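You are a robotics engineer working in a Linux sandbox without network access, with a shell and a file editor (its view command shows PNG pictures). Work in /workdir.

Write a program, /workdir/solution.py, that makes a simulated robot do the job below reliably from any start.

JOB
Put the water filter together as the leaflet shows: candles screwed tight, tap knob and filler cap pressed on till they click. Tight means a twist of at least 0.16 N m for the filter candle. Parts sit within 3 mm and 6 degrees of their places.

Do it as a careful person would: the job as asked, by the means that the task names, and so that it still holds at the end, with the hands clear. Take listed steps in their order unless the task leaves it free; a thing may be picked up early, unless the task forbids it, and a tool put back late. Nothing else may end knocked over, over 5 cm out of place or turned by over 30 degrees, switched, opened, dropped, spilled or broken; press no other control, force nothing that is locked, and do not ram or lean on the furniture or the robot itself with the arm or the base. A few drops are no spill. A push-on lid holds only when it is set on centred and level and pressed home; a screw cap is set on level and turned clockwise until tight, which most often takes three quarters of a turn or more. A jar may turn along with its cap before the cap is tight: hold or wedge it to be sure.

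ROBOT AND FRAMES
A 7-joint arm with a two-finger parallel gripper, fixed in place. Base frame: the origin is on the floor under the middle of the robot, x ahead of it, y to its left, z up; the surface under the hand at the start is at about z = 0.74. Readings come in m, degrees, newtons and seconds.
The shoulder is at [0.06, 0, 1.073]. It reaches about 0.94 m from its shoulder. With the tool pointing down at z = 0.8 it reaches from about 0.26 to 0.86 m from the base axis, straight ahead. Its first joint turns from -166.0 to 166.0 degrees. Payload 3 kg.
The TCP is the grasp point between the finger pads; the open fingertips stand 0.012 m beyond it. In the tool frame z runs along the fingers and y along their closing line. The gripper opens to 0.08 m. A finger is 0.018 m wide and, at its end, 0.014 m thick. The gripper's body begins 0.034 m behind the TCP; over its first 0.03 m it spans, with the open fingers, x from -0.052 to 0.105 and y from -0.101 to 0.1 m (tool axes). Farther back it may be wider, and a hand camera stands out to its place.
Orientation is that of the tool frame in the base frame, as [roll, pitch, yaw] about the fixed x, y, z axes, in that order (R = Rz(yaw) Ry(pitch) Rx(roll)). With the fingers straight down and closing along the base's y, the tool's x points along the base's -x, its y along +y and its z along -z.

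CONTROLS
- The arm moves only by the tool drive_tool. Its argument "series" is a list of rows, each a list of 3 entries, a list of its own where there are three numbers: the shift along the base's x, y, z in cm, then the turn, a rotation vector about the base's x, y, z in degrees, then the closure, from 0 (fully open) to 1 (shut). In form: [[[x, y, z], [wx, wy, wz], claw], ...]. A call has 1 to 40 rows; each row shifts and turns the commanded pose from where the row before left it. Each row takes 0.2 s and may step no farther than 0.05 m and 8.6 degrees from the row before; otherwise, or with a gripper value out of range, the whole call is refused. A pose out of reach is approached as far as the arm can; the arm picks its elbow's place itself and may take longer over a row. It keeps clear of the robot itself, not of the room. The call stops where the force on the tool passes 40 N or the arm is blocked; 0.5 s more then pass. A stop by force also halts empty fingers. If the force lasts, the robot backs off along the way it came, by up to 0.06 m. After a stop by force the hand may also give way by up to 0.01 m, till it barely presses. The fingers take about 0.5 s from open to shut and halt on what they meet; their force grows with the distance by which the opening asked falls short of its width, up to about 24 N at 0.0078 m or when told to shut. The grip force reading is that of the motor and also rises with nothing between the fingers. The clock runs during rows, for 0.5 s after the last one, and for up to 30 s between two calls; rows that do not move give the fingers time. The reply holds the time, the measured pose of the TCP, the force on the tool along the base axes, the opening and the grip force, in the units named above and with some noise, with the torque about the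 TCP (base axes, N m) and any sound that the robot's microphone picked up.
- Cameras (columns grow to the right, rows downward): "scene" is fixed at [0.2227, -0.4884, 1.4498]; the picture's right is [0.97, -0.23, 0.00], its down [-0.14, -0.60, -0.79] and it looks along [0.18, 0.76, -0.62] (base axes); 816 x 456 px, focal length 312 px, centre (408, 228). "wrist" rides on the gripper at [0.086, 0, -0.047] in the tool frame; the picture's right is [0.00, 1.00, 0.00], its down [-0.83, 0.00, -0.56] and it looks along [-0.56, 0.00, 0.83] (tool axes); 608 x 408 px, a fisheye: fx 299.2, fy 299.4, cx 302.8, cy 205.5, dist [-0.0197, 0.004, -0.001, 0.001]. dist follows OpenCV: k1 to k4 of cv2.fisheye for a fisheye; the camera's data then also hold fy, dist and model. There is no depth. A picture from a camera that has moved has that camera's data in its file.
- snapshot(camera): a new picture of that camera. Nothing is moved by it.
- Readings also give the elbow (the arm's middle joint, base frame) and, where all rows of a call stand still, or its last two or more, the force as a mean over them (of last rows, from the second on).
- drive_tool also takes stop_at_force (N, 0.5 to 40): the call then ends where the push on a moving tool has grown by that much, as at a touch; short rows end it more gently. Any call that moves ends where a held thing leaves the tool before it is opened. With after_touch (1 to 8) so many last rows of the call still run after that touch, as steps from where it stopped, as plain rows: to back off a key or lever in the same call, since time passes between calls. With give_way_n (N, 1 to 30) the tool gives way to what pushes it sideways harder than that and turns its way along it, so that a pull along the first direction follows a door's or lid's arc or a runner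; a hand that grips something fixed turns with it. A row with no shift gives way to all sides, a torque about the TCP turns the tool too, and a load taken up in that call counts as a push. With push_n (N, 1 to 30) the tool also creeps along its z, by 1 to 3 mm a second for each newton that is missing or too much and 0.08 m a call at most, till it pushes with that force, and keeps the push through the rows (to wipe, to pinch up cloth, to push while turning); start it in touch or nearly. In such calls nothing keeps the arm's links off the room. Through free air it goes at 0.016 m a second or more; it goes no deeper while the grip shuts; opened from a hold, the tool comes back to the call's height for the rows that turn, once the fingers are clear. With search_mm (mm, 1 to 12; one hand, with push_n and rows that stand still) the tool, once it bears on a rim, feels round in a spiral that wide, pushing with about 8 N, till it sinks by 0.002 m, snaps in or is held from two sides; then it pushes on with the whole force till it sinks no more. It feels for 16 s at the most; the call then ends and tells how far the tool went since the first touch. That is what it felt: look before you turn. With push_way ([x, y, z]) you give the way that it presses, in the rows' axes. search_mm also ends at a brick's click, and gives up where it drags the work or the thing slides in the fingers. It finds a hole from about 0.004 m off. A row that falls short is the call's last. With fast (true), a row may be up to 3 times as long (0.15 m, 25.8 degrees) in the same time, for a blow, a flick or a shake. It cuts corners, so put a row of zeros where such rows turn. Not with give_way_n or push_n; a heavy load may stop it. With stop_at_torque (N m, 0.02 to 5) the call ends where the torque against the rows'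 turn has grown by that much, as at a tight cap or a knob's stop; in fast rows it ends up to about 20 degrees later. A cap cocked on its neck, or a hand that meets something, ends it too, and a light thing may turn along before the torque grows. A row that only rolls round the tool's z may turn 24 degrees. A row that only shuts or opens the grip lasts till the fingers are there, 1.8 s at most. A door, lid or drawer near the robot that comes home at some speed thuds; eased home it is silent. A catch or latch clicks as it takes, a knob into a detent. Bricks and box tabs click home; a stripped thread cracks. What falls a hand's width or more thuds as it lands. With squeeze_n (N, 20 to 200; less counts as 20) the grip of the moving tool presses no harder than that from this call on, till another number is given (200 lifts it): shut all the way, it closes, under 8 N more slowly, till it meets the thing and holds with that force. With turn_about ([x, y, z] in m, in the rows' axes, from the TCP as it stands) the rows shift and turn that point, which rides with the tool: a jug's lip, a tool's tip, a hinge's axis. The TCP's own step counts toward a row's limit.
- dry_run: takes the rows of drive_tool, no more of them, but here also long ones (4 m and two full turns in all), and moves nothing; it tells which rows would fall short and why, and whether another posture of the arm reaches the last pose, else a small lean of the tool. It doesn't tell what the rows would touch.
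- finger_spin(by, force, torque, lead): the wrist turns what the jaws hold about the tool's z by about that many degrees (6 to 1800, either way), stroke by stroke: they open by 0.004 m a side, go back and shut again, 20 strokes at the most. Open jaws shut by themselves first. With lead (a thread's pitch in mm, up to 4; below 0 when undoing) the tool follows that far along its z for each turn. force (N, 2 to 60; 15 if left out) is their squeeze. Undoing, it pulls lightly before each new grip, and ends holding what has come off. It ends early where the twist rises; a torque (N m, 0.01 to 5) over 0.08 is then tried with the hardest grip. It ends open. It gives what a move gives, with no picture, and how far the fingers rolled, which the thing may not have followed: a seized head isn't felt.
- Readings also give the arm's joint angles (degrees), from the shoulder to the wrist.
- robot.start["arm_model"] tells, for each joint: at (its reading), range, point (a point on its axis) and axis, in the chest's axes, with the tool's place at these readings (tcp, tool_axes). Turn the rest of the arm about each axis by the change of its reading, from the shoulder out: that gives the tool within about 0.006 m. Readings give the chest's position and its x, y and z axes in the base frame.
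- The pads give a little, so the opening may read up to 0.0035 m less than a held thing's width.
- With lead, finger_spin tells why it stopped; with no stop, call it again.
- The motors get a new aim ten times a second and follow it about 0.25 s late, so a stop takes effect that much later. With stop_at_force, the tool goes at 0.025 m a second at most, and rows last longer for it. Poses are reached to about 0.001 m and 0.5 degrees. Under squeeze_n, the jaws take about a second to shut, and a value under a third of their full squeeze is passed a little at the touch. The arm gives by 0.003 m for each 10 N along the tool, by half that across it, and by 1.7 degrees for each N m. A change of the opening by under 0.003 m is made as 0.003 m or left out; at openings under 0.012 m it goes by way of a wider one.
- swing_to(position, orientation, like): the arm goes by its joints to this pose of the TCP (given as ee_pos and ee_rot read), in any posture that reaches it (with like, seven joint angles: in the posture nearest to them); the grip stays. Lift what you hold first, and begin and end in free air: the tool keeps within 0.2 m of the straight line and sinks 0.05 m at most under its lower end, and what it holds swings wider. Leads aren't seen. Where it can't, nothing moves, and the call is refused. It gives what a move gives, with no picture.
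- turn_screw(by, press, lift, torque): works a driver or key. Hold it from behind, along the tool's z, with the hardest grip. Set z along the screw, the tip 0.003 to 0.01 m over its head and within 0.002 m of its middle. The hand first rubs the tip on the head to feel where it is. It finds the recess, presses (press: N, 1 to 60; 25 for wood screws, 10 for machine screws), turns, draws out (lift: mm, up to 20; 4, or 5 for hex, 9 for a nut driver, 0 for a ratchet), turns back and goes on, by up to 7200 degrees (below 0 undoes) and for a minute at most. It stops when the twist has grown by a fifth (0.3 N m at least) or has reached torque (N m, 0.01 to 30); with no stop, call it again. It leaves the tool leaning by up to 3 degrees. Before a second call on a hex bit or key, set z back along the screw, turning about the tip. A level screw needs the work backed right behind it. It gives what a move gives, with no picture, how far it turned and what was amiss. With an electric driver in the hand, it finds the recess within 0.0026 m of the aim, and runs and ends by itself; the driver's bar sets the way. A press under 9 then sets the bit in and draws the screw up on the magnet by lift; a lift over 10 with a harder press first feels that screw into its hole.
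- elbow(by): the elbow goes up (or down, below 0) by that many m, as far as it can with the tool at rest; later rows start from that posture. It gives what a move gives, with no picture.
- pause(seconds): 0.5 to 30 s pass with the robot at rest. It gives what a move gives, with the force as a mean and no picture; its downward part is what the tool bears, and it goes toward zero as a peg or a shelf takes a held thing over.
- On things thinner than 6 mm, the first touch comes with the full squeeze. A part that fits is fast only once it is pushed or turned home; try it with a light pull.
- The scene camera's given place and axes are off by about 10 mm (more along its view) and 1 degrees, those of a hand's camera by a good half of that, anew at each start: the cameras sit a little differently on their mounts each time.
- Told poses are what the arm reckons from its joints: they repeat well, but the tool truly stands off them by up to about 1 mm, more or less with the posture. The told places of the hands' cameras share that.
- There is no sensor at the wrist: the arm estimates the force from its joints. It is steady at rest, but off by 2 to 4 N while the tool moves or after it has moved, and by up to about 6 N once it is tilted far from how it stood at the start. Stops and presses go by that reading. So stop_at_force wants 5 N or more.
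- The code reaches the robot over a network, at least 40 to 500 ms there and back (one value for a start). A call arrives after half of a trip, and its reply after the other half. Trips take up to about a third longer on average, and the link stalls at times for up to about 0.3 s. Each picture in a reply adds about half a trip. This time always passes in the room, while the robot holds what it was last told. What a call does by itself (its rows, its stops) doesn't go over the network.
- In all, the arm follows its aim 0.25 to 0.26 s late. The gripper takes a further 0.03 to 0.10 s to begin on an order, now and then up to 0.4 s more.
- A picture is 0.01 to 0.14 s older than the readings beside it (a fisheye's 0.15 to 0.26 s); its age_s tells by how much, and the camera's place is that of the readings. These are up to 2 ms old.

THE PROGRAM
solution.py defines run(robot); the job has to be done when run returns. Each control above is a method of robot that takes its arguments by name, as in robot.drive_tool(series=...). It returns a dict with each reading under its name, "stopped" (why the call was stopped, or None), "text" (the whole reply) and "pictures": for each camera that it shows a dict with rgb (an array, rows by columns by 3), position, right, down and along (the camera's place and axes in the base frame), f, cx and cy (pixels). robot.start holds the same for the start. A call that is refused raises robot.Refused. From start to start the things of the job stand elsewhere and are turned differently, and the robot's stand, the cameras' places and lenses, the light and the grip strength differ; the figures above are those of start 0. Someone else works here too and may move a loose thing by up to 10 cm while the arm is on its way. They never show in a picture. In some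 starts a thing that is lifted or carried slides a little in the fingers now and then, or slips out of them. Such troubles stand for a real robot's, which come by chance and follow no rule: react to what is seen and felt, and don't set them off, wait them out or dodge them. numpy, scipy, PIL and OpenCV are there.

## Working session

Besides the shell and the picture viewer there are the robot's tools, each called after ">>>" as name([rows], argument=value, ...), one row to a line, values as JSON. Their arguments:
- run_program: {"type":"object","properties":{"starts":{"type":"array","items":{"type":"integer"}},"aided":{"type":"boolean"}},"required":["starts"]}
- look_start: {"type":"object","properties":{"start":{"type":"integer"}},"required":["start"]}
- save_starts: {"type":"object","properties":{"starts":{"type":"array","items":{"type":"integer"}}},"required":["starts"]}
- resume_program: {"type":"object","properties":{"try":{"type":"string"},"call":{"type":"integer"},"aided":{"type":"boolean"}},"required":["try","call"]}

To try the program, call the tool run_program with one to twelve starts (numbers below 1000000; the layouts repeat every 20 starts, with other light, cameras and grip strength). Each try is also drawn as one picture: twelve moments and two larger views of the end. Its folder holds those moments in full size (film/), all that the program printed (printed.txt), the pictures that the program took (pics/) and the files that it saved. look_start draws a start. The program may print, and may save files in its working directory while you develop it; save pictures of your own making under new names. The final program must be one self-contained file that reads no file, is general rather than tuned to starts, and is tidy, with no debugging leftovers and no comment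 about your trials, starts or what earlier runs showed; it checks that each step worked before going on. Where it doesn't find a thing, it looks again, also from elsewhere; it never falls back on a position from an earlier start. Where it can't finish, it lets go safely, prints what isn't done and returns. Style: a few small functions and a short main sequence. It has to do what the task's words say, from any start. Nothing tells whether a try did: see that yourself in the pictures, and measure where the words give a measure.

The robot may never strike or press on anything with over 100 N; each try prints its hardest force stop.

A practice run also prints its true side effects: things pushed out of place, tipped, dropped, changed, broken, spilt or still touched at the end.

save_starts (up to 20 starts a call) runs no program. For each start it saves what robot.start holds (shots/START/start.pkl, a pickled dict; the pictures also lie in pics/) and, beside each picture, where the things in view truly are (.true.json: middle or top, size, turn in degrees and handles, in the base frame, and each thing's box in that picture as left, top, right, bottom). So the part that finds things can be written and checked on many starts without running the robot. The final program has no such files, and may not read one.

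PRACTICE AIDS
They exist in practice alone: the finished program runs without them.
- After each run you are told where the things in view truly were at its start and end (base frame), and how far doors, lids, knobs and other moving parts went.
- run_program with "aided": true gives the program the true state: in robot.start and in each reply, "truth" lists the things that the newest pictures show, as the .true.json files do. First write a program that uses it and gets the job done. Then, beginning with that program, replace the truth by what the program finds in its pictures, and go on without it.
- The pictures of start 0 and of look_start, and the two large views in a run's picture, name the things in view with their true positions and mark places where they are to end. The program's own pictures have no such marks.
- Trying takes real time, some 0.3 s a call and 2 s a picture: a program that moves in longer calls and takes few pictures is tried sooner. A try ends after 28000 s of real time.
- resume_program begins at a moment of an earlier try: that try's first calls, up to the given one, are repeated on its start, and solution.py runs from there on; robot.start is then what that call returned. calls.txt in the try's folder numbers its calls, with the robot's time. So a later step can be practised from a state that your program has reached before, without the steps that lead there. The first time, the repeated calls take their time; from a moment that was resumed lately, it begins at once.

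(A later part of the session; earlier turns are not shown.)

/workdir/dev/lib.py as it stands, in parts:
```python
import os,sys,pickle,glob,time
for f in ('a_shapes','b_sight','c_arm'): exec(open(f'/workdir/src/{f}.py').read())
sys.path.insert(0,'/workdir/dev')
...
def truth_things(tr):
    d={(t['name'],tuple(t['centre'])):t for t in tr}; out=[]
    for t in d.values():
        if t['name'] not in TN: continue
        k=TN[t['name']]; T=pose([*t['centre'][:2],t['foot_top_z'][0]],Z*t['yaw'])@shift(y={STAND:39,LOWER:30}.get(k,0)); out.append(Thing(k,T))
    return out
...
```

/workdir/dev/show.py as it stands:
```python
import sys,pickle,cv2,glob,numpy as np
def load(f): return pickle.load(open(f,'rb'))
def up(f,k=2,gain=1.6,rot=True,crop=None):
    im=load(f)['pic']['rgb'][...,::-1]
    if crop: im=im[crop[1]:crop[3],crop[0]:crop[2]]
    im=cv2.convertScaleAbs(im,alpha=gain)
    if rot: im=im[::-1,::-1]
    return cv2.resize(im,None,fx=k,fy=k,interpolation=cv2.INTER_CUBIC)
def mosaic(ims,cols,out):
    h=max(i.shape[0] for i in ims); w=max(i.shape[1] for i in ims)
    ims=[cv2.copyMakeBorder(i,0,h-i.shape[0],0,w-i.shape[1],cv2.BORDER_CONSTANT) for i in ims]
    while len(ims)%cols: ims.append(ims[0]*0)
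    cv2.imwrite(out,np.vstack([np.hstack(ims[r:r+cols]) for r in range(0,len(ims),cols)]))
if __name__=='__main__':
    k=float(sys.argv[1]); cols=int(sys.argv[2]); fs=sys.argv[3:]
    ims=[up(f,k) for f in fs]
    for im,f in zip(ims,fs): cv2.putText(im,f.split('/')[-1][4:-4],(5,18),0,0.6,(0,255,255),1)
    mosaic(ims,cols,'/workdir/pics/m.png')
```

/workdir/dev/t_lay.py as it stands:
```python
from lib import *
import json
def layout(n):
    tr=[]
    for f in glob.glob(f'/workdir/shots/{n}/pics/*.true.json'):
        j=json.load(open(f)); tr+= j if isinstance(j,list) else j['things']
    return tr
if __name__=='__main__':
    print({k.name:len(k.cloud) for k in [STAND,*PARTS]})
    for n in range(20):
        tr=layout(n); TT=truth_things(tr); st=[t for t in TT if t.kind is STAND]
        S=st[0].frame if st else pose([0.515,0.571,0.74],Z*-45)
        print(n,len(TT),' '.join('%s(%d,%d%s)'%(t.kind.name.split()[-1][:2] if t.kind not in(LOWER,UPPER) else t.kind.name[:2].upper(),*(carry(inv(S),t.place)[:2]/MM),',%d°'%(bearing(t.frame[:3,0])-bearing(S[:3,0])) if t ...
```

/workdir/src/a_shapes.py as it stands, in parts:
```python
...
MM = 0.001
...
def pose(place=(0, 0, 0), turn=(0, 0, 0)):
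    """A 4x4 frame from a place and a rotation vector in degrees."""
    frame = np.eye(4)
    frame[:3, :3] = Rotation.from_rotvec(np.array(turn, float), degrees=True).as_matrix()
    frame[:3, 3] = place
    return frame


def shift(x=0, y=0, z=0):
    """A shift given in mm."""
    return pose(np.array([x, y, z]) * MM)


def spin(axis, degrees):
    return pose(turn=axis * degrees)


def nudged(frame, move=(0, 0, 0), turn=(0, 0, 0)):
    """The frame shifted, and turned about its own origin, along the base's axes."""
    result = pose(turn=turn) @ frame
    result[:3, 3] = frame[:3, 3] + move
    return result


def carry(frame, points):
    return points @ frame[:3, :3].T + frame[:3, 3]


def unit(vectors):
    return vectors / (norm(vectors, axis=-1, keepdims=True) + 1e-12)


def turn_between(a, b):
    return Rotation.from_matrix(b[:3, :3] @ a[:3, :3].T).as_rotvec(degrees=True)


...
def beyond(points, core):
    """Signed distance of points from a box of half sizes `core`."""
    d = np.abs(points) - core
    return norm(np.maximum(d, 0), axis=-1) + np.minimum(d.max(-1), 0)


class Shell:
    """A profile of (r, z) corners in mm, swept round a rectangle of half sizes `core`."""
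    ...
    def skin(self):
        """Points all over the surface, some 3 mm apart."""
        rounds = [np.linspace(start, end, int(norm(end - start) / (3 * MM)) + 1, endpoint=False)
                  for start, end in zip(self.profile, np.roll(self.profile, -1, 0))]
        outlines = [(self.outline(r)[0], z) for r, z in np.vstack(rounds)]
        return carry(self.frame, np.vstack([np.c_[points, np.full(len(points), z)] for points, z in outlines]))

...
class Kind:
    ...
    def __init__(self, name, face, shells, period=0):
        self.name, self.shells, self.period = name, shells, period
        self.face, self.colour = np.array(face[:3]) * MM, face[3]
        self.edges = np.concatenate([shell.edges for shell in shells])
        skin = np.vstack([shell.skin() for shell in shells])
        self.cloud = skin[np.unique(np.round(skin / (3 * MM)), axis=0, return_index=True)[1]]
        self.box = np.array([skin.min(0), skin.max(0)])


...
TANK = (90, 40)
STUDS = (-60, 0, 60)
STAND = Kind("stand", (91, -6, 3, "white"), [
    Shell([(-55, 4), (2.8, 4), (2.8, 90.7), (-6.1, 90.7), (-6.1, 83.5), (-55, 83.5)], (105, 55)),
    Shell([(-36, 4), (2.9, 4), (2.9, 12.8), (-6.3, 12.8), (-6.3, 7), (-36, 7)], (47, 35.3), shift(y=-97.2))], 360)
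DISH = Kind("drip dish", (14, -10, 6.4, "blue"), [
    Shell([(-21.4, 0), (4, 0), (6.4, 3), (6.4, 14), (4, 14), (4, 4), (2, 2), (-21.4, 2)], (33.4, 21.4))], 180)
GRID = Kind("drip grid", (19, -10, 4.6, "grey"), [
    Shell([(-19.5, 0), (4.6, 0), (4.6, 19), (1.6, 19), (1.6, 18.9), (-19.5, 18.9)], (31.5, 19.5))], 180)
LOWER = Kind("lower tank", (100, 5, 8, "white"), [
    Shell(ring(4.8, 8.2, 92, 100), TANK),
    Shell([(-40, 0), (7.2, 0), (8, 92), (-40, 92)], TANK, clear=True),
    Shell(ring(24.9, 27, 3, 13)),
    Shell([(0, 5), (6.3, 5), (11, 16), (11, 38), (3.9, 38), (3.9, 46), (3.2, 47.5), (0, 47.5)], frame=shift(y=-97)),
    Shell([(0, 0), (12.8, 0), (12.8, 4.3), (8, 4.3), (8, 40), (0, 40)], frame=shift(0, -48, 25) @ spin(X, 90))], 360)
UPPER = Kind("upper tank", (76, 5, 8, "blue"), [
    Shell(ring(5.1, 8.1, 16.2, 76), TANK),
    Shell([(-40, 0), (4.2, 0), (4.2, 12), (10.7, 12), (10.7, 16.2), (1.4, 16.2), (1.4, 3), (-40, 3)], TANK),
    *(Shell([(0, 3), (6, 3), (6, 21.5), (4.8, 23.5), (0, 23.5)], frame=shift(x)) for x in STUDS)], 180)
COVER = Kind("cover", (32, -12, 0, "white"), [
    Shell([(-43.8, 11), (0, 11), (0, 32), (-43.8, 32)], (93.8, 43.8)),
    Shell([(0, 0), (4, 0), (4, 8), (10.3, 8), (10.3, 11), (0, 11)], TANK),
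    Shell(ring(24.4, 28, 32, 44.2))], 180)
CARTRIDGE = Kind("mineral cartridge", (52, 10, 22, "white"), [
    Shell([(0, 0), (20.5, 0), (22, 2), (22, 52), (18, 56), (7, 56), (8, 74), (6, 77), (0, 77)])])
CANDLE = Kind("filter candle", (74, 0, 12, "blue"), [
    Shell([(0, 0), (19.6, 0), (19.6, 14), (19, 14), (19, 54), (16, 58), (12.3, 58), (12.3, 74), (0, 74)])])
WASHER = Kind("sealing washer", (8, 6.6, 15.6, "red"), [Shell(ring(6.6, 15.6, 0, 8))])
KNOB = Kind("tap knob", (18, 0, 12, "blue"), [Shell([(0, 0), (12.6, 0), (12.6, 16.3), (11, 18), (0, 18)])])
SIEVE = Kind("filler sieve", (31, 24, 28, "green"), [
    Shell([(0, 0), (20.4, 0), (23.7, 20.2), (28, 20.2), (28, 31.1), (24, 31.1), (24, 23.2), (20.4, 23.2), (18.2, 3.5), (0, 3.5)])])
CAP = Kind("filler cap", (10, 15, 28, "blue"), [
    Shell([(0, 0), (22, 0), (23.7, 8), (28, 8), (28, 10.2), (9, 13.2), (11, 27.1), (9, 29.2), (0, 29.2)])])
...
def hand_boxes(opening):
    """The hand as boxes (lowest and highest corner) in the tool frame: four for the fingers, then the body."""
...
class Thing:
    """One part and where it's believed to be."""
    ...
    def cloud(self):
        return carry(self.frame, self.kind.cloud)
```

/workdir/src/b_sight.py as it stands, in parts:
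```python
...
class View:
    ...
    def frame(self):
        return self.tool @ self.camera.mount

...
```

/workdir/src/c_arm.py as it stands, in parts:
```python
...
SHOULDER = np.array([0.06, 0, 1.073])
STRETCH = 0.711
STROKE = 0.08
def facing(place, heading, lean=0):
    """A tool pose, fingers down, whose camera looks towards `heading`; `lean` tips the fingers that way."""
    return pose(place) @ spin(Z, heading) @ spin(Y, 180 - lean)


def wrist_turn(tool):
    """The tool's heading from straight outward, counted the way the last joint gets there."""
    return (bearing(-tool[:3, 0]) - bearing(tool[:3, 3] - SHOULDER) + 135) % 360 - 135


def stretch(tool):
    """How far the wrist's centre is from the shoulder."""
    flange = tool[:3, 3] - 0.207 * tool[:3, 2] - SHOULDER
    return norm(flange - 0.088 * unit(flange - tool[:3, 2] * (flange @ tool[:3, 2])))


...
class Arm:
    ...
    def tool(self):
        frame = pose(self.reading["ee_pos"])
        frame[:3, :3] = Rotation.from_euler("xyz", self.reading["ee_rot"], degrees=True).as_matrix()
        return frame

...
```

View /workdir/pics/m.png

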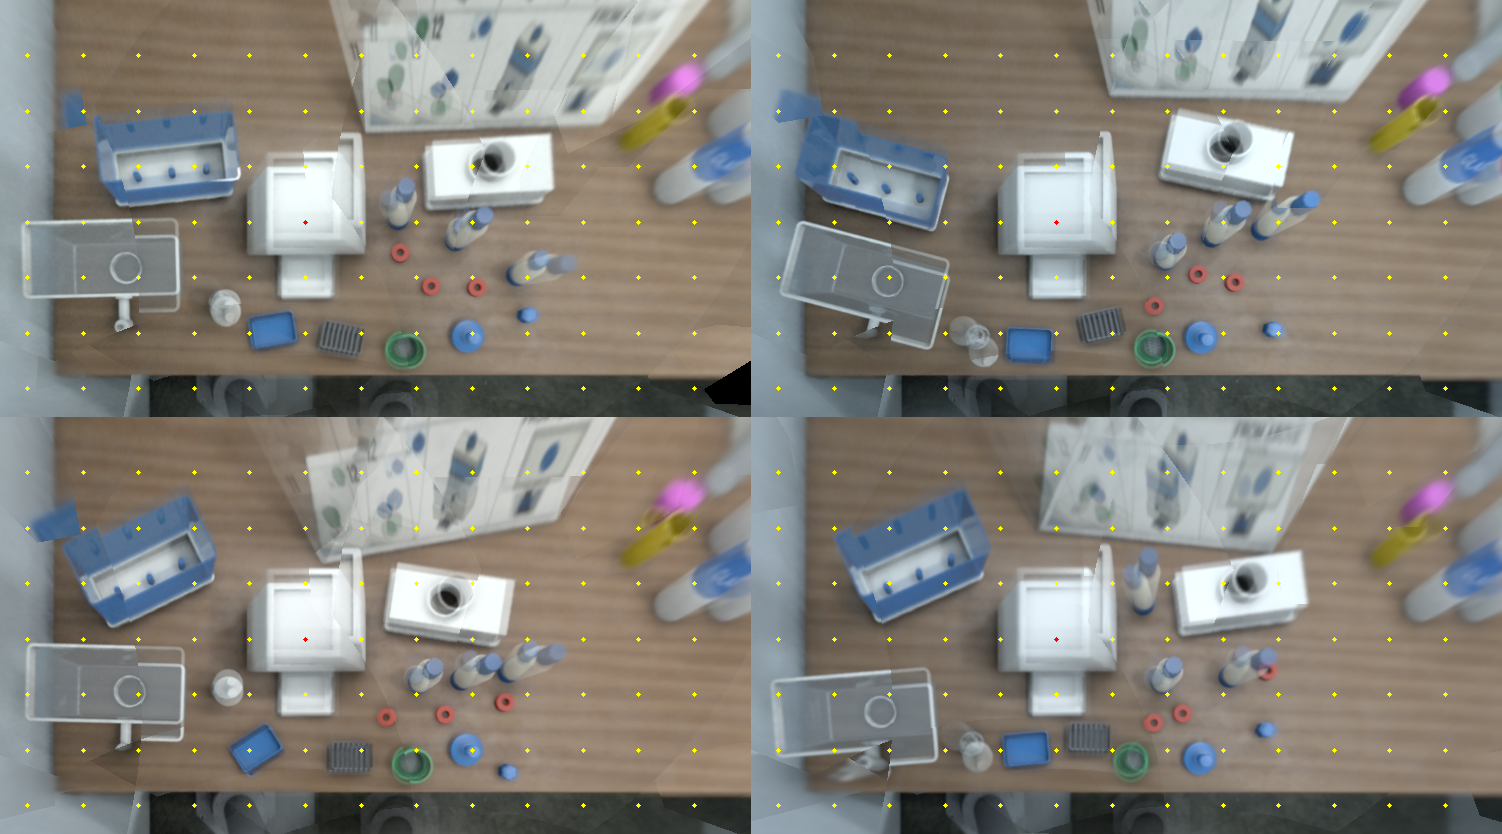

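```bash
cd /workdir; cat > src/d_plan.py <<'E'


# ---------------------------------------------------------------- the leaflet's steps, and how each part is held

class Grip:
    """A way to hold a part: where the fingertips go in its frame (mm), the width held and how awkward that is."""

    def __init__(self, tip, heading, lean, width, spare, cost):
        self.tool = facing(np.array(tip) * MM, heading, lean) @ shift(z=-12)
        self.width, self.opening = width * MM, min((width + 2 * spare) * MM, STROKE)
        self.cost = cost + abs(lean) / 10 + 4 / spare


def grips(tips, width, headings=range(0, 360, 10), leans=(0, -8, 8, -16, 16, -24, 24), spares=(10, 5), cost=0):
    return [Grip(tip, heading, lean, width, spare, cost)
            for tip, heading, lean, spare in itertools.product(tips, headings, leans, spares)]


GRIPS = {
    DISH: grips([(x, y, 8.3) for x in (-38.6, 38.6) for y in (-6, -9)], 2.4, [90], (0, 6, 9, 12), [6]),
    GRID: grips([(0, y, 14) for y in (-6, -9, -12)], 72, [90], (0, 3, 6, 9, 12), [4]),
    LOWER: grips([(0, -46.6, 72)], 3, (0, 180), spares=[12]),
    UPPER: grips([(0, -46.6, 48)], 3, (0, 180), spares=[12]) + grips([(96.6, 0, 48), (96.6, -20, 48)], 3, (90, 270), spares=[12], cost=4),
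    KNOB: grips([(0, 0, 8)], 25), CARTRIDGE: grips([(0, 0, 61)], 15), WASHER: grips([(0, 0, 5)], 31.2),
    CANDLE: grips([(0, 0, 61)], 24.6), COVER: grips([(0, 0, 35)], 56), SIEVE: grips([(0, 0, 23)], 56), CAP: grips([(0, 0, 16)], 21)}


class Step:
    """A part, the part that takes it and its seat there. It enters `depth` mm above the seat and is pushed home with `push` N."""

    def __init__(self, kind, base, seat, depth, push=5, drop=0):
        self.kind, self.base, self.seat, self.push = kind, base, seat, push
        self.depth, self.drop = depth * MM, drop * MM


STEPS = [Step(DISH, STAND, shift(0, -97.2, 7), 6), Step(GRID, DISH, shift(z=2), 12), Step(LOWER, STAND, shift(z=83.5), 8),
         Step(KNOB, LOWER, shift(0, -97, 38), 10, push=25), Step(CARTRIDGE, LOWER, shift(z=3), 10),
         Step(UPPER, LOWER, shift(z=88), 12),
         *(Step(WASHER, UPPER, shift(x, 0, 3), 25, drop=24) for x in STUDS),
         *(Step(CANDLE, UPPER, shift(x, 0, 11), 13) for x in STUDS),
         Step(COVER, UPPER, shift(z=68), 8), Step(SIEVE, COVER, shift(z=24), 20), Step(CAP, SIEVE, shift(z=23), 8, push=25)]


# ---------------------------------------------------------------- room for the hand

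class Room:
    """The things round the hand, and the outline of the bench's area that's known to hold nothing else."""

    def __init__(self, things, outline):
        self.points, self.outline = np.vstack([thing.cloud() for thing in things]), outline

    def clearance(self, tool, opening, load=np.zeros((0, 3))):
        """The gap between the things and the hand, with the box round the points of its load."""
        near = self.points[(self.points[:, 2] > tool[2, 3] - 0.13) & (np.abs(self.points[:, :2] - tool[:2, 3]).max(1) < 0.22)]
        local = carry(inv(tool), near)
        gap = min(norm(near - wrist_centre(tool), axis=1).min(initial=1) - 0.07, 0.03)
        for low, high in [*hand_boxes(opening), *([(load.min(0), load.max(0))] if len(load) else [])]:
            close = local[((local > low - gap) & (local < high + gap)).all(1)]
            gap = beyond(close - (low + high) / 2, (high - low) / 2).min(initial=gap)
        return gap

    def cost(self, tool, opening):
        """How awkward this pose of the hand is; infinite where it can't be taken."""
        if stretch(tool) > STRETCH or not -90 < wrist_turn(tool) < 180:
            return np.inf
        gap = self.clearance(tool, opening)
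        corners = carry(tool, hand_boxes(opening)[5:8].reshape(-1, 3))
        outside = max(0, *(-cv2.pointPolygonTest(self.outline, corner[:2].tolist(), True) for corner in corners))
        return 12 * MM / gap + (outside / 0.04) ** 2 + ((wrist_turn(tool) - 45) / 150) ** 2 if gap > 2 * MM else np.inf


def turns_of(kind, frame):
    """The frames in which a part sits as well as in this one."""
    return [frame] if kind.period else [frame @ spin(Z, yaw) for yaw in range(0, 360, 10)]


def best_grip(thing, seat, room):
    """The least awkward grip that can be taken where the thing is and let go at the seat, or None."""
    best, least = None, np.inf
    taken = sorted(((grip.cost + room.cost(thing.frame @ grip.tool, grip.opening), k) for k, grip in enumerate(GRIPS[thing.kind])))
    placings = {}
    for cost, k in taken:
        grip = GRIPS[thing.kind][k]
        key = k if thing.kind.period else round(grip.tool[2, 0], 2)
        if cost < least and key not in placings:
            placings[key] = min(room.cost(frame @ grip.tool, grip.width + 0.008) for frame in turns_of(thing.kind, seat))
            if cost + placings[key] < least:
                best, least = grip, cost + placings[key]
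    return best, least
E
python3 - <<'E'
s=open('/workdir/src/c_arm.py').read()
a=s.index('def stretch'); b=s.index('def leg')
s=s[:a]+'''def wrist_centre(tool):
    flange = tool[:3, 3] - 0.207 * tool[:3, 2]
    return flange - 0.088 * unit(flange - SHOULDER - tool[:3, 2] * ((flange - SHOULDER) @ tool[:3, 2]))


def stretch(tool):
    return norm(wrist_centre(tool) - SHOULDER)


'''+s[b:]
open('/workdir/src/c_arm.py','w').write(s)
E
cd dev; sed -i "s/('a_shapes','b_sight','c_arm')/('a_shapes','b_sight','c_arm','d_plan')/" lib.py
cat > t_grip.py <<'E'
from t_lay import *
for n in map(int,sys.argv[1:]):
    TT=truth_things(layout(n)); t0=time.time()
    if not [t for t in TT if t.kind is STAND]: TT.append(Thing(STAND,pose([0.515,0.571,0.74],Z*-45) if n!=9 else pose([0.769,0.04,0.74],Z*-90)))
    outline=cv2.convexHull(np.float32(np.vstack([SHOULDER,*(t.cloud() for t in TT)])[:,:2]))
    done=[t for t in TT if t.kind is STAND]; out=[]
    for st in STEPS:
        base=[t for t in done if t.kind is st.base][0]; seat=base.frame@st.seat
        res=[(*best_grip(t,nudged(seat,Z*st.drop),Room([o for o in TT if o is not t],outline)),t) for t in TT if t.kind is st.kind and t not in done]
        g,c,t=min(res,key=lambda r:r[1])
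        if g is None: out.append(st.kind.name[-4:]+':NONE')
        else:
            T=t.frame@g.tool; r=Room([o for o in TT if o is not t],outline)
            lean=np.degrees(np.arcsin(g.tool[2,0]))*-1
            out.append('%s:%.0f'%(st.kind.name.split()[-1][:2] if st.kind not in(LOWER,UPPER) else st.kind.name[:2].upper(),c)+('(l%d g%d%s)'%(round(lean),r.clearance(T,g.opening)/MM,' short' if abs(g.tool[0,3])>0.09 else '') if abs(lean)>1 or r.clearance(T,g.opening)<0.008 or abs(g.tool[0,3])>0.09 else ''))
        t.frame=seat; done.append(t)
    print(n,*out,'%.0fs'%(time.time()-t0),flush=True)
E
python3 t_grip.py 0 1 2 3 4 5 6 7 8 9 > /tmp/a.txt & python3 t_grip.py 10 11 12 13 14 15 16 17 18 19 > /tmp/b.txt; wait; cat /tmp/a.txt /tmp/b.txt
```

```text
Still running in the background as job /tmp/bash_jobs.1000/b5d7324d3ba1 (pid 1860).
```

```bash
kill -- -$(cat /tmp/bash_jobs.1000/b5d7324d3ba1/pid); cat /tmp/a.txt /tmp/b.txt
```

```text
0 dish:NONE grid:NONE LO:1 kn:6 idge:NONE UP:3(l16 g30) sher:NONE wa:10(l0 g3) sher:NONE ca:2 ca:2 ca:3 co:2(l8 g30) si:3 ca:2 80s
1 dish:NONE grid:NONE LO:1 kn:4(l8 g28) idge:NONE UP:4(l24 g30) sher:NONE wa:7 sher:NONE ca:2 ca:2 ca:3 co:4(l24 g30) si:3 ca:2 76s
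2 dish:NONE grid:NONE LO:1 kn:4(l8 g26) idge:NONE tank:NONE sher:NONE wa:8(l0 g7) sher:NONE ca:2 ca:2 ca:3 co:2 si:3 ca:2 80s
3 dish:NONE grid:NONE LO:1 kn:6(l8 g6) idge:NONE tank:NONE sher:NONE wa:8 sher:NONE ca:2 ca:2 ca:3(l8 g17) co:3(l16 g30) si:3 ca:2 82s
4 dish:NONE grid:NONE LO:1 kn:6(l0 g7) idge:NONE UP:3(l16 g13) sher:NONE wa:8 sher:NONE ca:2 ca:2 ca:3 co:4(l24 g30) si:3 ca:2 73s
5 dish:NONE grid:NONE LO:1 kn:5(l8 g15) idge:NONE UP:2(l8 g30) sher:NONE wa:7 sher:NONE ca:2 ca:2 ca:2 co:4(l24 g30) si:3 ca:2 76s
6 dish:NONE grid:NONE LO:1 kn:4(l8 g30) idge:NONE tank:NONE sher:NONE wa:7 sher:NONE ca:2 ca:2 ca:3 co:4(l24 g30) si:3 ca:2 72s
10 dish:NONE grid:NONE LO:1 kn:4(l8 g30) idge:NONE UP:4(l24 g9) sher:NONE wa:8(l0 g6) sher:NONE ca:2 ca:2 ca:3(l8 g16) co:3(l16 g30) si:3 ca:2 82s
11 dish:NONE grid:NONE LO:1 kn:4(l8 g28) idge:NONE tank:NONE sher:NONE wa:8(l0 g7) sher:NONE ca:2 ca:2 ca:3(l8 g11) co:3(l16 g30) si:3 ca:2 79s
12 dish:NONE grid:NONE LO:1 kn:6(l0 g6) idge:NONE tank:NONE sher:NONE wa:8(l0 g6) sher:NONE ca:2 ca:3 ca:3(l8 g10) co:3(l8 g25) si:3 ca:2 90s
13 dish:NONE grid:NONE LO:1 kn:7(l0 g6) idge:NONE tank:NONE sher:NONE wa:7 sher:NONE ca:2 ca:2 ca:3 co:2 si:3 ca:2 80s
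14 dish:NONE grid:NONE LO:1 kn:5(l8 g13) idge:NONE UP:4(l24 g30) sher:NONE wa:8(l0 g6) sher:NONE ca:2 ca:2 ca:3(l8 g14) co:2(l8 g30) si:3 ca:2 90s
15 dish:NONE grid:NONE LO:1 kn:5(l8 g12) idge:NONE tank:NONE sher:NONE wa:7 sher:NONE ca:2 ca:2 ca:3 co:2(l8 g30) si:3 ca:2 76s
16 dish:NONE grid:NONE LO:1 kn:5(l8 g14) idge:NONE tank:NONE sher:NONE wa:8 sher:NONE ca:2 ca:2 ca:2 co:2(l8 g30) si:3 ca:2 85s
```

```bash
cd /workdir; python3 - <<'E'
s=open('src/a_shapes.py').read()
s=s.replace('"""Points all over the surface, some 3 mm apart."""','"""Points all over the surface."""').replace("int(norm(end - start) / (3 * MM)) + 1, endpoint=False)","int(norm(end - start) / (8 * MM)) + 1, endpoint=False)")
s=s.replace('''        skin = np.vstack([shell.skin() for shell in shells])
        self.cloud = skin[np.unique(np.round(skin / (3 * MM)), axis=0, return_index=True)[1]]
        self.box = np.array([skin.min(0), skin.max(0)])
''','''        self.cloud = np.vstack([shell.skin() for shell in shells])
        self.height = self.cloud[:, 2].max()
''')
s=s.replace("Shell([(-40, 0), (7.2, 0), (8, 92), (-40, 92)], TANK, clear=True)","Shell([(-40, 0), (7.2, 0), (8, 92), (-40, 92)], TANK, clear=True)")
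open('src/a_shapes.py','w').write(s)
s=open('src/d_plan.py').read()
a=s.index('class Room:')
s=s[:a]+'''class Room:
    """The things near the hand's way, and the outline of the area that's known to hold nothing else."""

    def __init__(self, things, outline, *places):
        points = np.vstack([thing.cloud() for thing in things])
        near = (points > np.min(places, 0) - 0.2).all(1) & (points < np.max(places, 0) + [0.2, 0.2, 1]).all(1)
        self.points, self.outline = points[near], outline

    def clearance(self, tool, boxes):
        """The gap, up to 30 mm, between the things and these boxes of the tool frame or the wrist."""
        gap = min(norm(self.points - wrist_centre(tool), axis=1).min(initial=1) - 0.07, 0.03)
        local = carry(inv(tool), self.points)
        local = local[beyond(local - (boxes.max((0, 1)) + boxes.min((0, 1))) / 2, np.ptp(boxes, (0, 1)) / 2) < gap]
        for low, high in boxes:
            gap = beyond(local - (low + high) / 2, (high - low) / 2).min(initial=gap)
        return gap

    def cost(self, tool, boxes):
        """How awkward this pose of the hand is; infinite where it can't be taken."""
        if stretch(tool) > STRETCH or not -90 < wrist_turn(tool) < 180:
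            return np.inf
        gap = self.clearance(tool, boxes)
        outside = max(-cv2.pointPolygonTest(self.outline, corner[:2].tolist(), True) for corner in carry(tool, HAND_ENDS))
        return 12 * MM / gap + (max(outside, 0) / 0.04) ** 2 + ((wrist_turn(tool) - 45) / 150) ** 2 if gap > 2 * MM else np.inf


HAND_ENDS = np.array([(0, -104, -60), (0, 104, -60), (108, 0, -60), (-52, 0, -60)]) * MM
BODY = hand_boxes(0)[4:]


def best_release(kind, hold, seat, room):
    """The least awkward of the tool poses that put a part, held so, at the seat; and how awkward that is."""
    tools = [seat @ spin(Z, yaw) @ hold for yaw in ([0] if kind.period else range(0, 360, 10))]
    costs = [room.cost(tool, BODY) for tool in tools]
    return tools[np.argmin(costs)], min(costs)


def best_grip(thing, here, seat, there):
    """The least awkward grip that can be taken where the thing is and let go at the seat; and how awkward it is."""
    best, least, releases = None, np.inf, {}
    for grip in sorted(GRIPS[thing.kind], key=lambda grip: grip.cost):
        key = grip if thing.kind.period else grip.lean
        if key not in releases and grip.cost < least:
            releases[key] = best_release(thing.kind, grip.tool, seat, there)[1]
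        if grip.cost + releases.get(key, np.inf) < least:
            cost = grip.cost + releases[key] + here.cost(thing.frame @ grip.tool, hand_boxes(grip.opening))
            if cost < least:
                best, least = grip, cost
    return best, least
'''
s=s.replace("        self.cost = cost + abs(lean) / 10 + 4 / spare","        self.lean, self.cost = lean, cost + abs(lean) / 10 + 4 / spare")
s=s.replace("Step(WASHER, UPPER, shift(x, 0, 3), 25, drop=24)","Step(WASHER, UPPER, shift(x, 0, 3), 25, drop=24.5)")
open('src/d_plan.py','w').write(s)
s=open('dev/t_grip.py').read()
s=s.replace("best_grip(t,nudged(seat,Z*st.drop),Room([o for o in TT if o is not t],outline))","best_grip(t,Room([o for o in TT if o is not t],outline,t.place),nudged(seat,Z*st.drop),Room([o for o in TT if o is not t],outline,seat[:3,3]))")
s=s.replace("r=Room([o for o in TT if o is not t],outline)","r=Room([o for o in TT if o is not t],outline,t.place)").replace("r.clearance(T,g.opening)","r.clearance(T,hand_boxes(g.opening))").replace("lean=np.degrees(np.arcsin(g.tool[2,0]))*-1","lean=g.lean")
open('dev/t_grip.py','w').write(s)
E
cd dev; export OMP_NUM_THREADS=1 OPENBLAS_NUM_THREADS=1; timeout 500 python3 t_grip.py 0 1 2 3 4 5 6 7 8 9 > /tmp/a.txt & timeout 500 python3 t_grip.py 10 11 12 13 14 15 16 17 18 19 > /tmp/b.txt; wait; cat /tmp/a.txt /tmp/b.txt
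```

```text
0 di:4(l12 g30) gr:5(l9 g7) LO:1 kn:6(l-8 g16) ca:2 UP:3(l16 g30) wa:6 wa:9(l0 g3) wa:9(l0 g2) ca:1 ca:2 ca:2 co:2(l8 g30) si:1 ca:1 10s
1 di:4(l12 g12) gr:5(l12 g8) LO:2 kn:4(l8 g23) ca:2 UP:4(l24 g30) wa:6 wa:6 wa:8(l0 g4) ca:1 ca:1 ca:2 co:4(l24 g30) si:1 ca:1 9s
2 di:4(l12 g25) gr:4(l12 g15) LO:1 kn:4(l8 g30) ca:3 tank:NONE wa:6 wa:7(l0 g6) sher:NONE ca:1 ca:1 ca:2 co:1 si:1 ca:1 10s
3 di:4(l12 g23) gr:4(l12 g18) LO:1 kn:6(l8 g6) ca:2 tank:NONE wa:7 wa:6 wa:10(l0 g3) ca:1 ca:2 ca:2(l8 g17) co:3(l16 g30) si:1 ca:1 12s
4 di:5(l12 g6) gr:8(l9 g2) LO:1 kn:5(l16 g12) ca:2 UP:3(l16 g13) wa:6 wa:6 wa:9 ca:1 ca:1 ca:2 co:4(l24 g30) si:1 ca:1 9s
5 di:4(l12 g11) gr:6(l6 g4) LO:2 kn:4 ca:2 UP:2(l8 g30) wa:6 wa:6 sher:NONE ca:1 ca:1 ca:2 co:4(l24 g30) si:1 ca:1 9s
6 di:4(l12 g17) gr:5(l12 g7) LO:1 kn:4(l8 g23) ca:2 tank:NONE wa:6 wa:6 wa:7 ca:1 ca:1 ca:2 co:4(l24 g30) si:1 ca:1 9s
7 di:4(l12 g18) gr:6(l12 g7) LO:1 kn:4(l8 g23) ca:2 tank:NONE wa:7 wa:7(l0 g7) wa:7 ca:1 ca:1 ca:2 co:1 si:1 ca:1 10s
8 di:4(l12 g12) gr:5(l9 g8) LO:1 kn:4 ca:2 UP:3(l16 g30) wa:6 wa:6 wa:6 ca:1 ca:2(l0 g7) ca:3(l8 g10) co:2(l8 g30) si:1 ca:1 16s
9 di:4(l12 g12) gr:4(l12 g24) LO:1 kn:6(l-8 g10) ca:2 UP:1 wa:6 wa:6 wa:9(l0 g3) ca:1 ca:2 ca:2(l8 g23) co:3(l16 g30) si:1 ca:1 12s
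10 di:4(l12 g21) gr:4(l12 g24) LO:1 kn:4(l8 g30) ca:2 UP:4(l24 g9) wa:7(l0 g6) wa:7(l0 g6) wa:8 ca:1 ca:2 ca:2(l8 g17) co:3(l16 g30) si:1 ca:1 13s
11 di:4(l12 g11) gr:7(l6 g3) LO:1 kn:4(l8 g28) ca:2 tank:NONE wa:7 wa:7(l0 g7) wa:7 ca:1 ca:1 ca:3(l8 g11) co:3(l16 g30) si:1 ca:1 11s
12 di:5(l12 g9) gr:4(l12 g13) LO:1 kn:6(l0 g6) ca:2 tank:NONE wa:7(l0 g6) wa:7 wa:9(l0 g3) ca:1 ca:2 ca:3(l8 g10) co:2(l8 g25) si:1 ca:1 15s
13 dish:NONE gr:4(l12 g29) LO:2 kn:6(l24 g8) ca:2 tank:NONE wa:6 wa:7 wa:8(l0 g7) ca:1 ca:2 ca:2 co:1 si:1 ca:1 10s
14 di:7(l12 g2) gr:4(l12 g30) LO:1 kn:4 ca:2 UP:4(l24 g30) wa:6 wa:7(l0 g5) wa:7(l0 g6) ca:1 ca:1 ca:3(l8 g14) co:2(l8 g30) si:1 ca:1 13s
15 di:4(l12 g15) gr:4(l12 g15) LO:1 kn:4(l8 g13) ca:2 tank:NONE wa:6 wa:8(l0 g7) wa:9(l0 g3) ca:1 ca:1 ca:2 co:2(l8 g30) si:1 ca:1 10s
16 di:4(l12 g26) grid:NONE LO:1 kn:4 ca:2 tank:NONE wa:7(l0 g7) wa:7(l0 g6) sher:NONE ca:1 ca:1 ca:1 co:2(l8 g30) si:1 ca:1 9s
17 di:4(l12 g13) gr:5(l12 g5) LO:1 kn:5(l24 g16) ca:2 UP:3(l16 g30) wa:6 wa:6 wa:6 ca:1 ca:2 ca:2(l8 g15) co:3(l16 g30) si:1 ca:2 14s
18 di:7(l9 g4) gr:7(l6 g3) LO:2 kn:5 ca:2 UP:4(l24 g30) wa:6 wa:6 wa:10(l0 g3) ca:1 ca:2 ca:2 co:1 si:1 ca:1 11s
19 di:7(l12 g3) gr:4(l12 g12) LO:1 kn:8(l16 g5) ca:2 tank:NONE wa:6 wa:6 wa:7(l0 g7) ca:1 ca:1 ca:2 over:NONE si:1 ca:1 10s
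```

```bash
cd /workdir; python3 - <<'E'
s=open('src/d_plan.py').read()
a=s.index('class Grip:'); b=s.index('class Step:')
s=s[:a]+'''class Grip:
    """A way to hold a part, by where the fingertips go in its frame (mm) and the width between them.
    With `roll` the hand comes in leaning sideways, for reach, and the part tips to follow as the fingers shut."""

    def __init__(self, tip, heading, lean, roll, spare, width, cost):
        self.tool = facing(np.array(tip) * MM, heading, lean) @ shift(z=-12)
        self.entry = nudged(self.tool, turn=X * roll)
        self.width, self.opening = width * MM, min((width + 2 * spare) * MM, STROKE)
        self.lean, self.cost = lean, cost + (abs(lean) + roll) / 10 + 4 / spare


def grips(tips, width, headings=range(0, 360, 10), leans=(0, -8, 8, -16, 16, 24, 32), rolls=[0], spares=(10, 5), cost=0):
    return [Grip(*choice, width, cost) for choice in itertools.product(tips, headings, leans, rolls, spares)]


GRIPS = {
    DISH: grips([(x, y, 8.3) for x in (-38.6, 38.6) for y in (-6, -9)], 2.4, [90], (6, 9, 12), spares=[6], cost=1)
    + grips([(0, 0, 4)], 56, (0, 180)),
    GRID: grips([(0, y, 14) for y in (-6, -9, -12)], 72, (90, 270), (0, 3, 6, 9, 12), spares=[4]) + grips([(0, 0, 8)], 48, (0, 180)),
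    LOWER: grips([(0, -46.6, 72)], 3, (0, 180), (0, -8, 8), spares=[12]),
    UPPER: grips([(0, -46.6, 50)], 3, (0, 180), (0, -8, 8, -16, 16), (0, 6, 12, 18, 24), [14]),
    KNOB: grips([(0, 0, 8)], 25), CARTRIDGE: grips([(0, 0, 61)], 15), WASHER: grips([(0, 0, 5)], 31.2),
    CANDLE: grips([(0, 0, 61)], 24.6), COVER: grips([(0, 0, 35)], 56), SIEVE: grips([(0, 0, 23)], 56), CAP: grips([(0, 0, 16)], 21)}


'''+s[b:]
s=s.replace("here.cost(thing.frame @ grip.tool, hand_boxes(grip.opening))","here.cost(thing.frame @ grip.entry, hand_boxes(grip.opening))")
open('src/d_plan.py','w').write(s)
s=open('dev/t_grip.py').read()
s=s.replace("T=t.frame@g.tool","T=t.frame@g.entry").replace("' short' if abs(g.tool[0,3])>0.09 else ''","' r%d'%norm(turn_between(g.tool,g.entry)) if st.kind is UPPER else ''").replace("or abs(g.tool[0,3])>0.09","or st.kind is UPPER")
s=s.replace("if g is None: out.append(st.kind.name[-4:]+':NONE')","""if g is None:
            spot=done[0].frame@shift(-200,-180); out.append(st.kind.name[-4:]+':NONE[%s]'%' '.join('%.0f l%s'%(c,g and g.lean) for g,c in [best_grip(t,Room([o for o in TT if o is not t],outline,t.place),spot,Room(done[:1],outline,spot[:3,3])) for _,_,t in res]))""")
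s=s.replace("        t.frame=seat;","        t.frame=seat;").replace("    print(n,*out,","    print(n,*[o for o in out if '(' in o or 'NONE' in o],")
open('dev/t_grip.py','w').write(s)
E
cd dev; export OMP_NUM_THREADS=1 OPENBLAS_NUM_THREADS=1; timeout 500 python3 t_grip.py 0 1 2 3 4 5 6 7 8 9 > /tmp/a.txt & timeout 500 python3 t_grip.py 10 11 12 13 14 15 16 17 18 19 > /tmp/b.txt; wait; cat /tmp/a.txt /tmp/b.txt
```

```text
0 di:5(l12 g30) gr:5(l9 g7) kn:6(l-8 g16) UP:3(l16 g30 r0) wa:9(l0 g3) wa:9(l0 g2) co:2(l8 g30) 11s
1 di:5(l12 g12) gr:5(l12 g8) kn:4(l8 g23) UP:3(l8 g30 r11) wa:8(l0 g4) co:4(l24 g30) 9s
2 di:5(l12 g25) gr:4(l12 g15) kn:4(l8 g30) UP:4(l0 g30 r24) wa:7(l0 g6) sher:NONE[6 l8] 10s
3 di:5(l12 g23) gr:4(l12 g18) kn:6(l8 g6) UP:4(l0 g11 r24) wa:10(l0 g3) ca:2(l8 g17) co:3(l16 g30) 12s
4 di:6(l12 g6) gr:8(l9 g2) kn:5(l16 g12) UP:2(l0 g30 r12) co:4(l24 g30) 11s
5 di:5(l12 g11) gr:6(l6 g4) UP:2(l8 g30 r0) sher:NONE[4 l8] co:4(l24 g30) 12s
6 di:5(l12 g17) gr:5(l12 g7) kn:4(l8 g23) UP:3(l0 g30 r18) co:4(l24 g30) 11s
7 di:5(l12 g18) gr:6(l12 g7) kn:4(l8 g23) UP:3(l0 g30 r18) wa:7(l0 g7) 11s
8 di:5(l12 g12) gr:5(l9 g8) UP:3(l16 g30 r0) ca:2(l0 g7) ca:3(l8 g10) co:2(l8 g30) 18s
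9 di:5(l12 g12) gr:4(l12 g24) kn:6(l-8 g10) UP:1(l0 g26 r0) wa:9(l0 g3) ca:2(l8 g23) co:3(l16 g30) 14s
10 di:5(l12 g21) gr:4(l12 g24) kn:4(l8 g30) UP:3(l16 g30 r6) wa:7(l0 g6) wa:7(l0 g6) ca:2(l8 g17) co:3(l16 g30) 13s
11 di:5(l12 g11) gr:7(l6 g3) kn:4(l8 g28) UP:3(l0 g28 r18) wa:7(l0 g7) ca:3(l8 g11) co:3(l16 g30) 11s
12 di:6(l12 g9) gr:4(l12 g13) kn:6(l0 g6) UP:3(l0 g30 r18) wa:7(l0 g6) wa:9(l0 g3) ca:3(l8 g10) co:2(l8 g25) 16s
13 dish:NONE[2 l0] gr:4(l12 g29) kn:6(l24 g8) UP:4(l0 g17 r24) wa:8(l0 g7) 12s
14 di:8(l12 g2) gr:4(l12 g30) UP:3(l8 g30 r11) wa:7(l0 g5) wa:7(l0 g6) ca:3(l8 g14) co:2(l8 g30) 15s
15 di:5(l12 g15) gr:4(l12 g15) kn:4(l8 g13) UP:4(l0 g30 r24) wa:8(l0 g7) wa:9(l0 g3) co:2(l8 g30) 11s
16 di:5(l12 g26) grid:NONE[1 l0] UP:3(l0 g30 r18) wa:7(l0 g7) wa:7(l0 g6) sher:NONE[inf lNone] co:2(l8 g30) 14s
17 di:5(l12 g13) gr:5(l12 g5) kn:5(l24 g16) UP:2(l0 g30 r12) ca:2(l8 g15) co:3(l16 g30) 16s
18 di:8(l9 g4) gr:7(l6 g3) UP:2(l0 g30 r12) wa:10(l0 g3) 11s
19 di:8(l12 g3) gr:4(l12 g12) kn:8(l16 g5) UP:3(l0 g30 r18) wa:7(l0 g7) over:NONE[inf lNone] 11s
```

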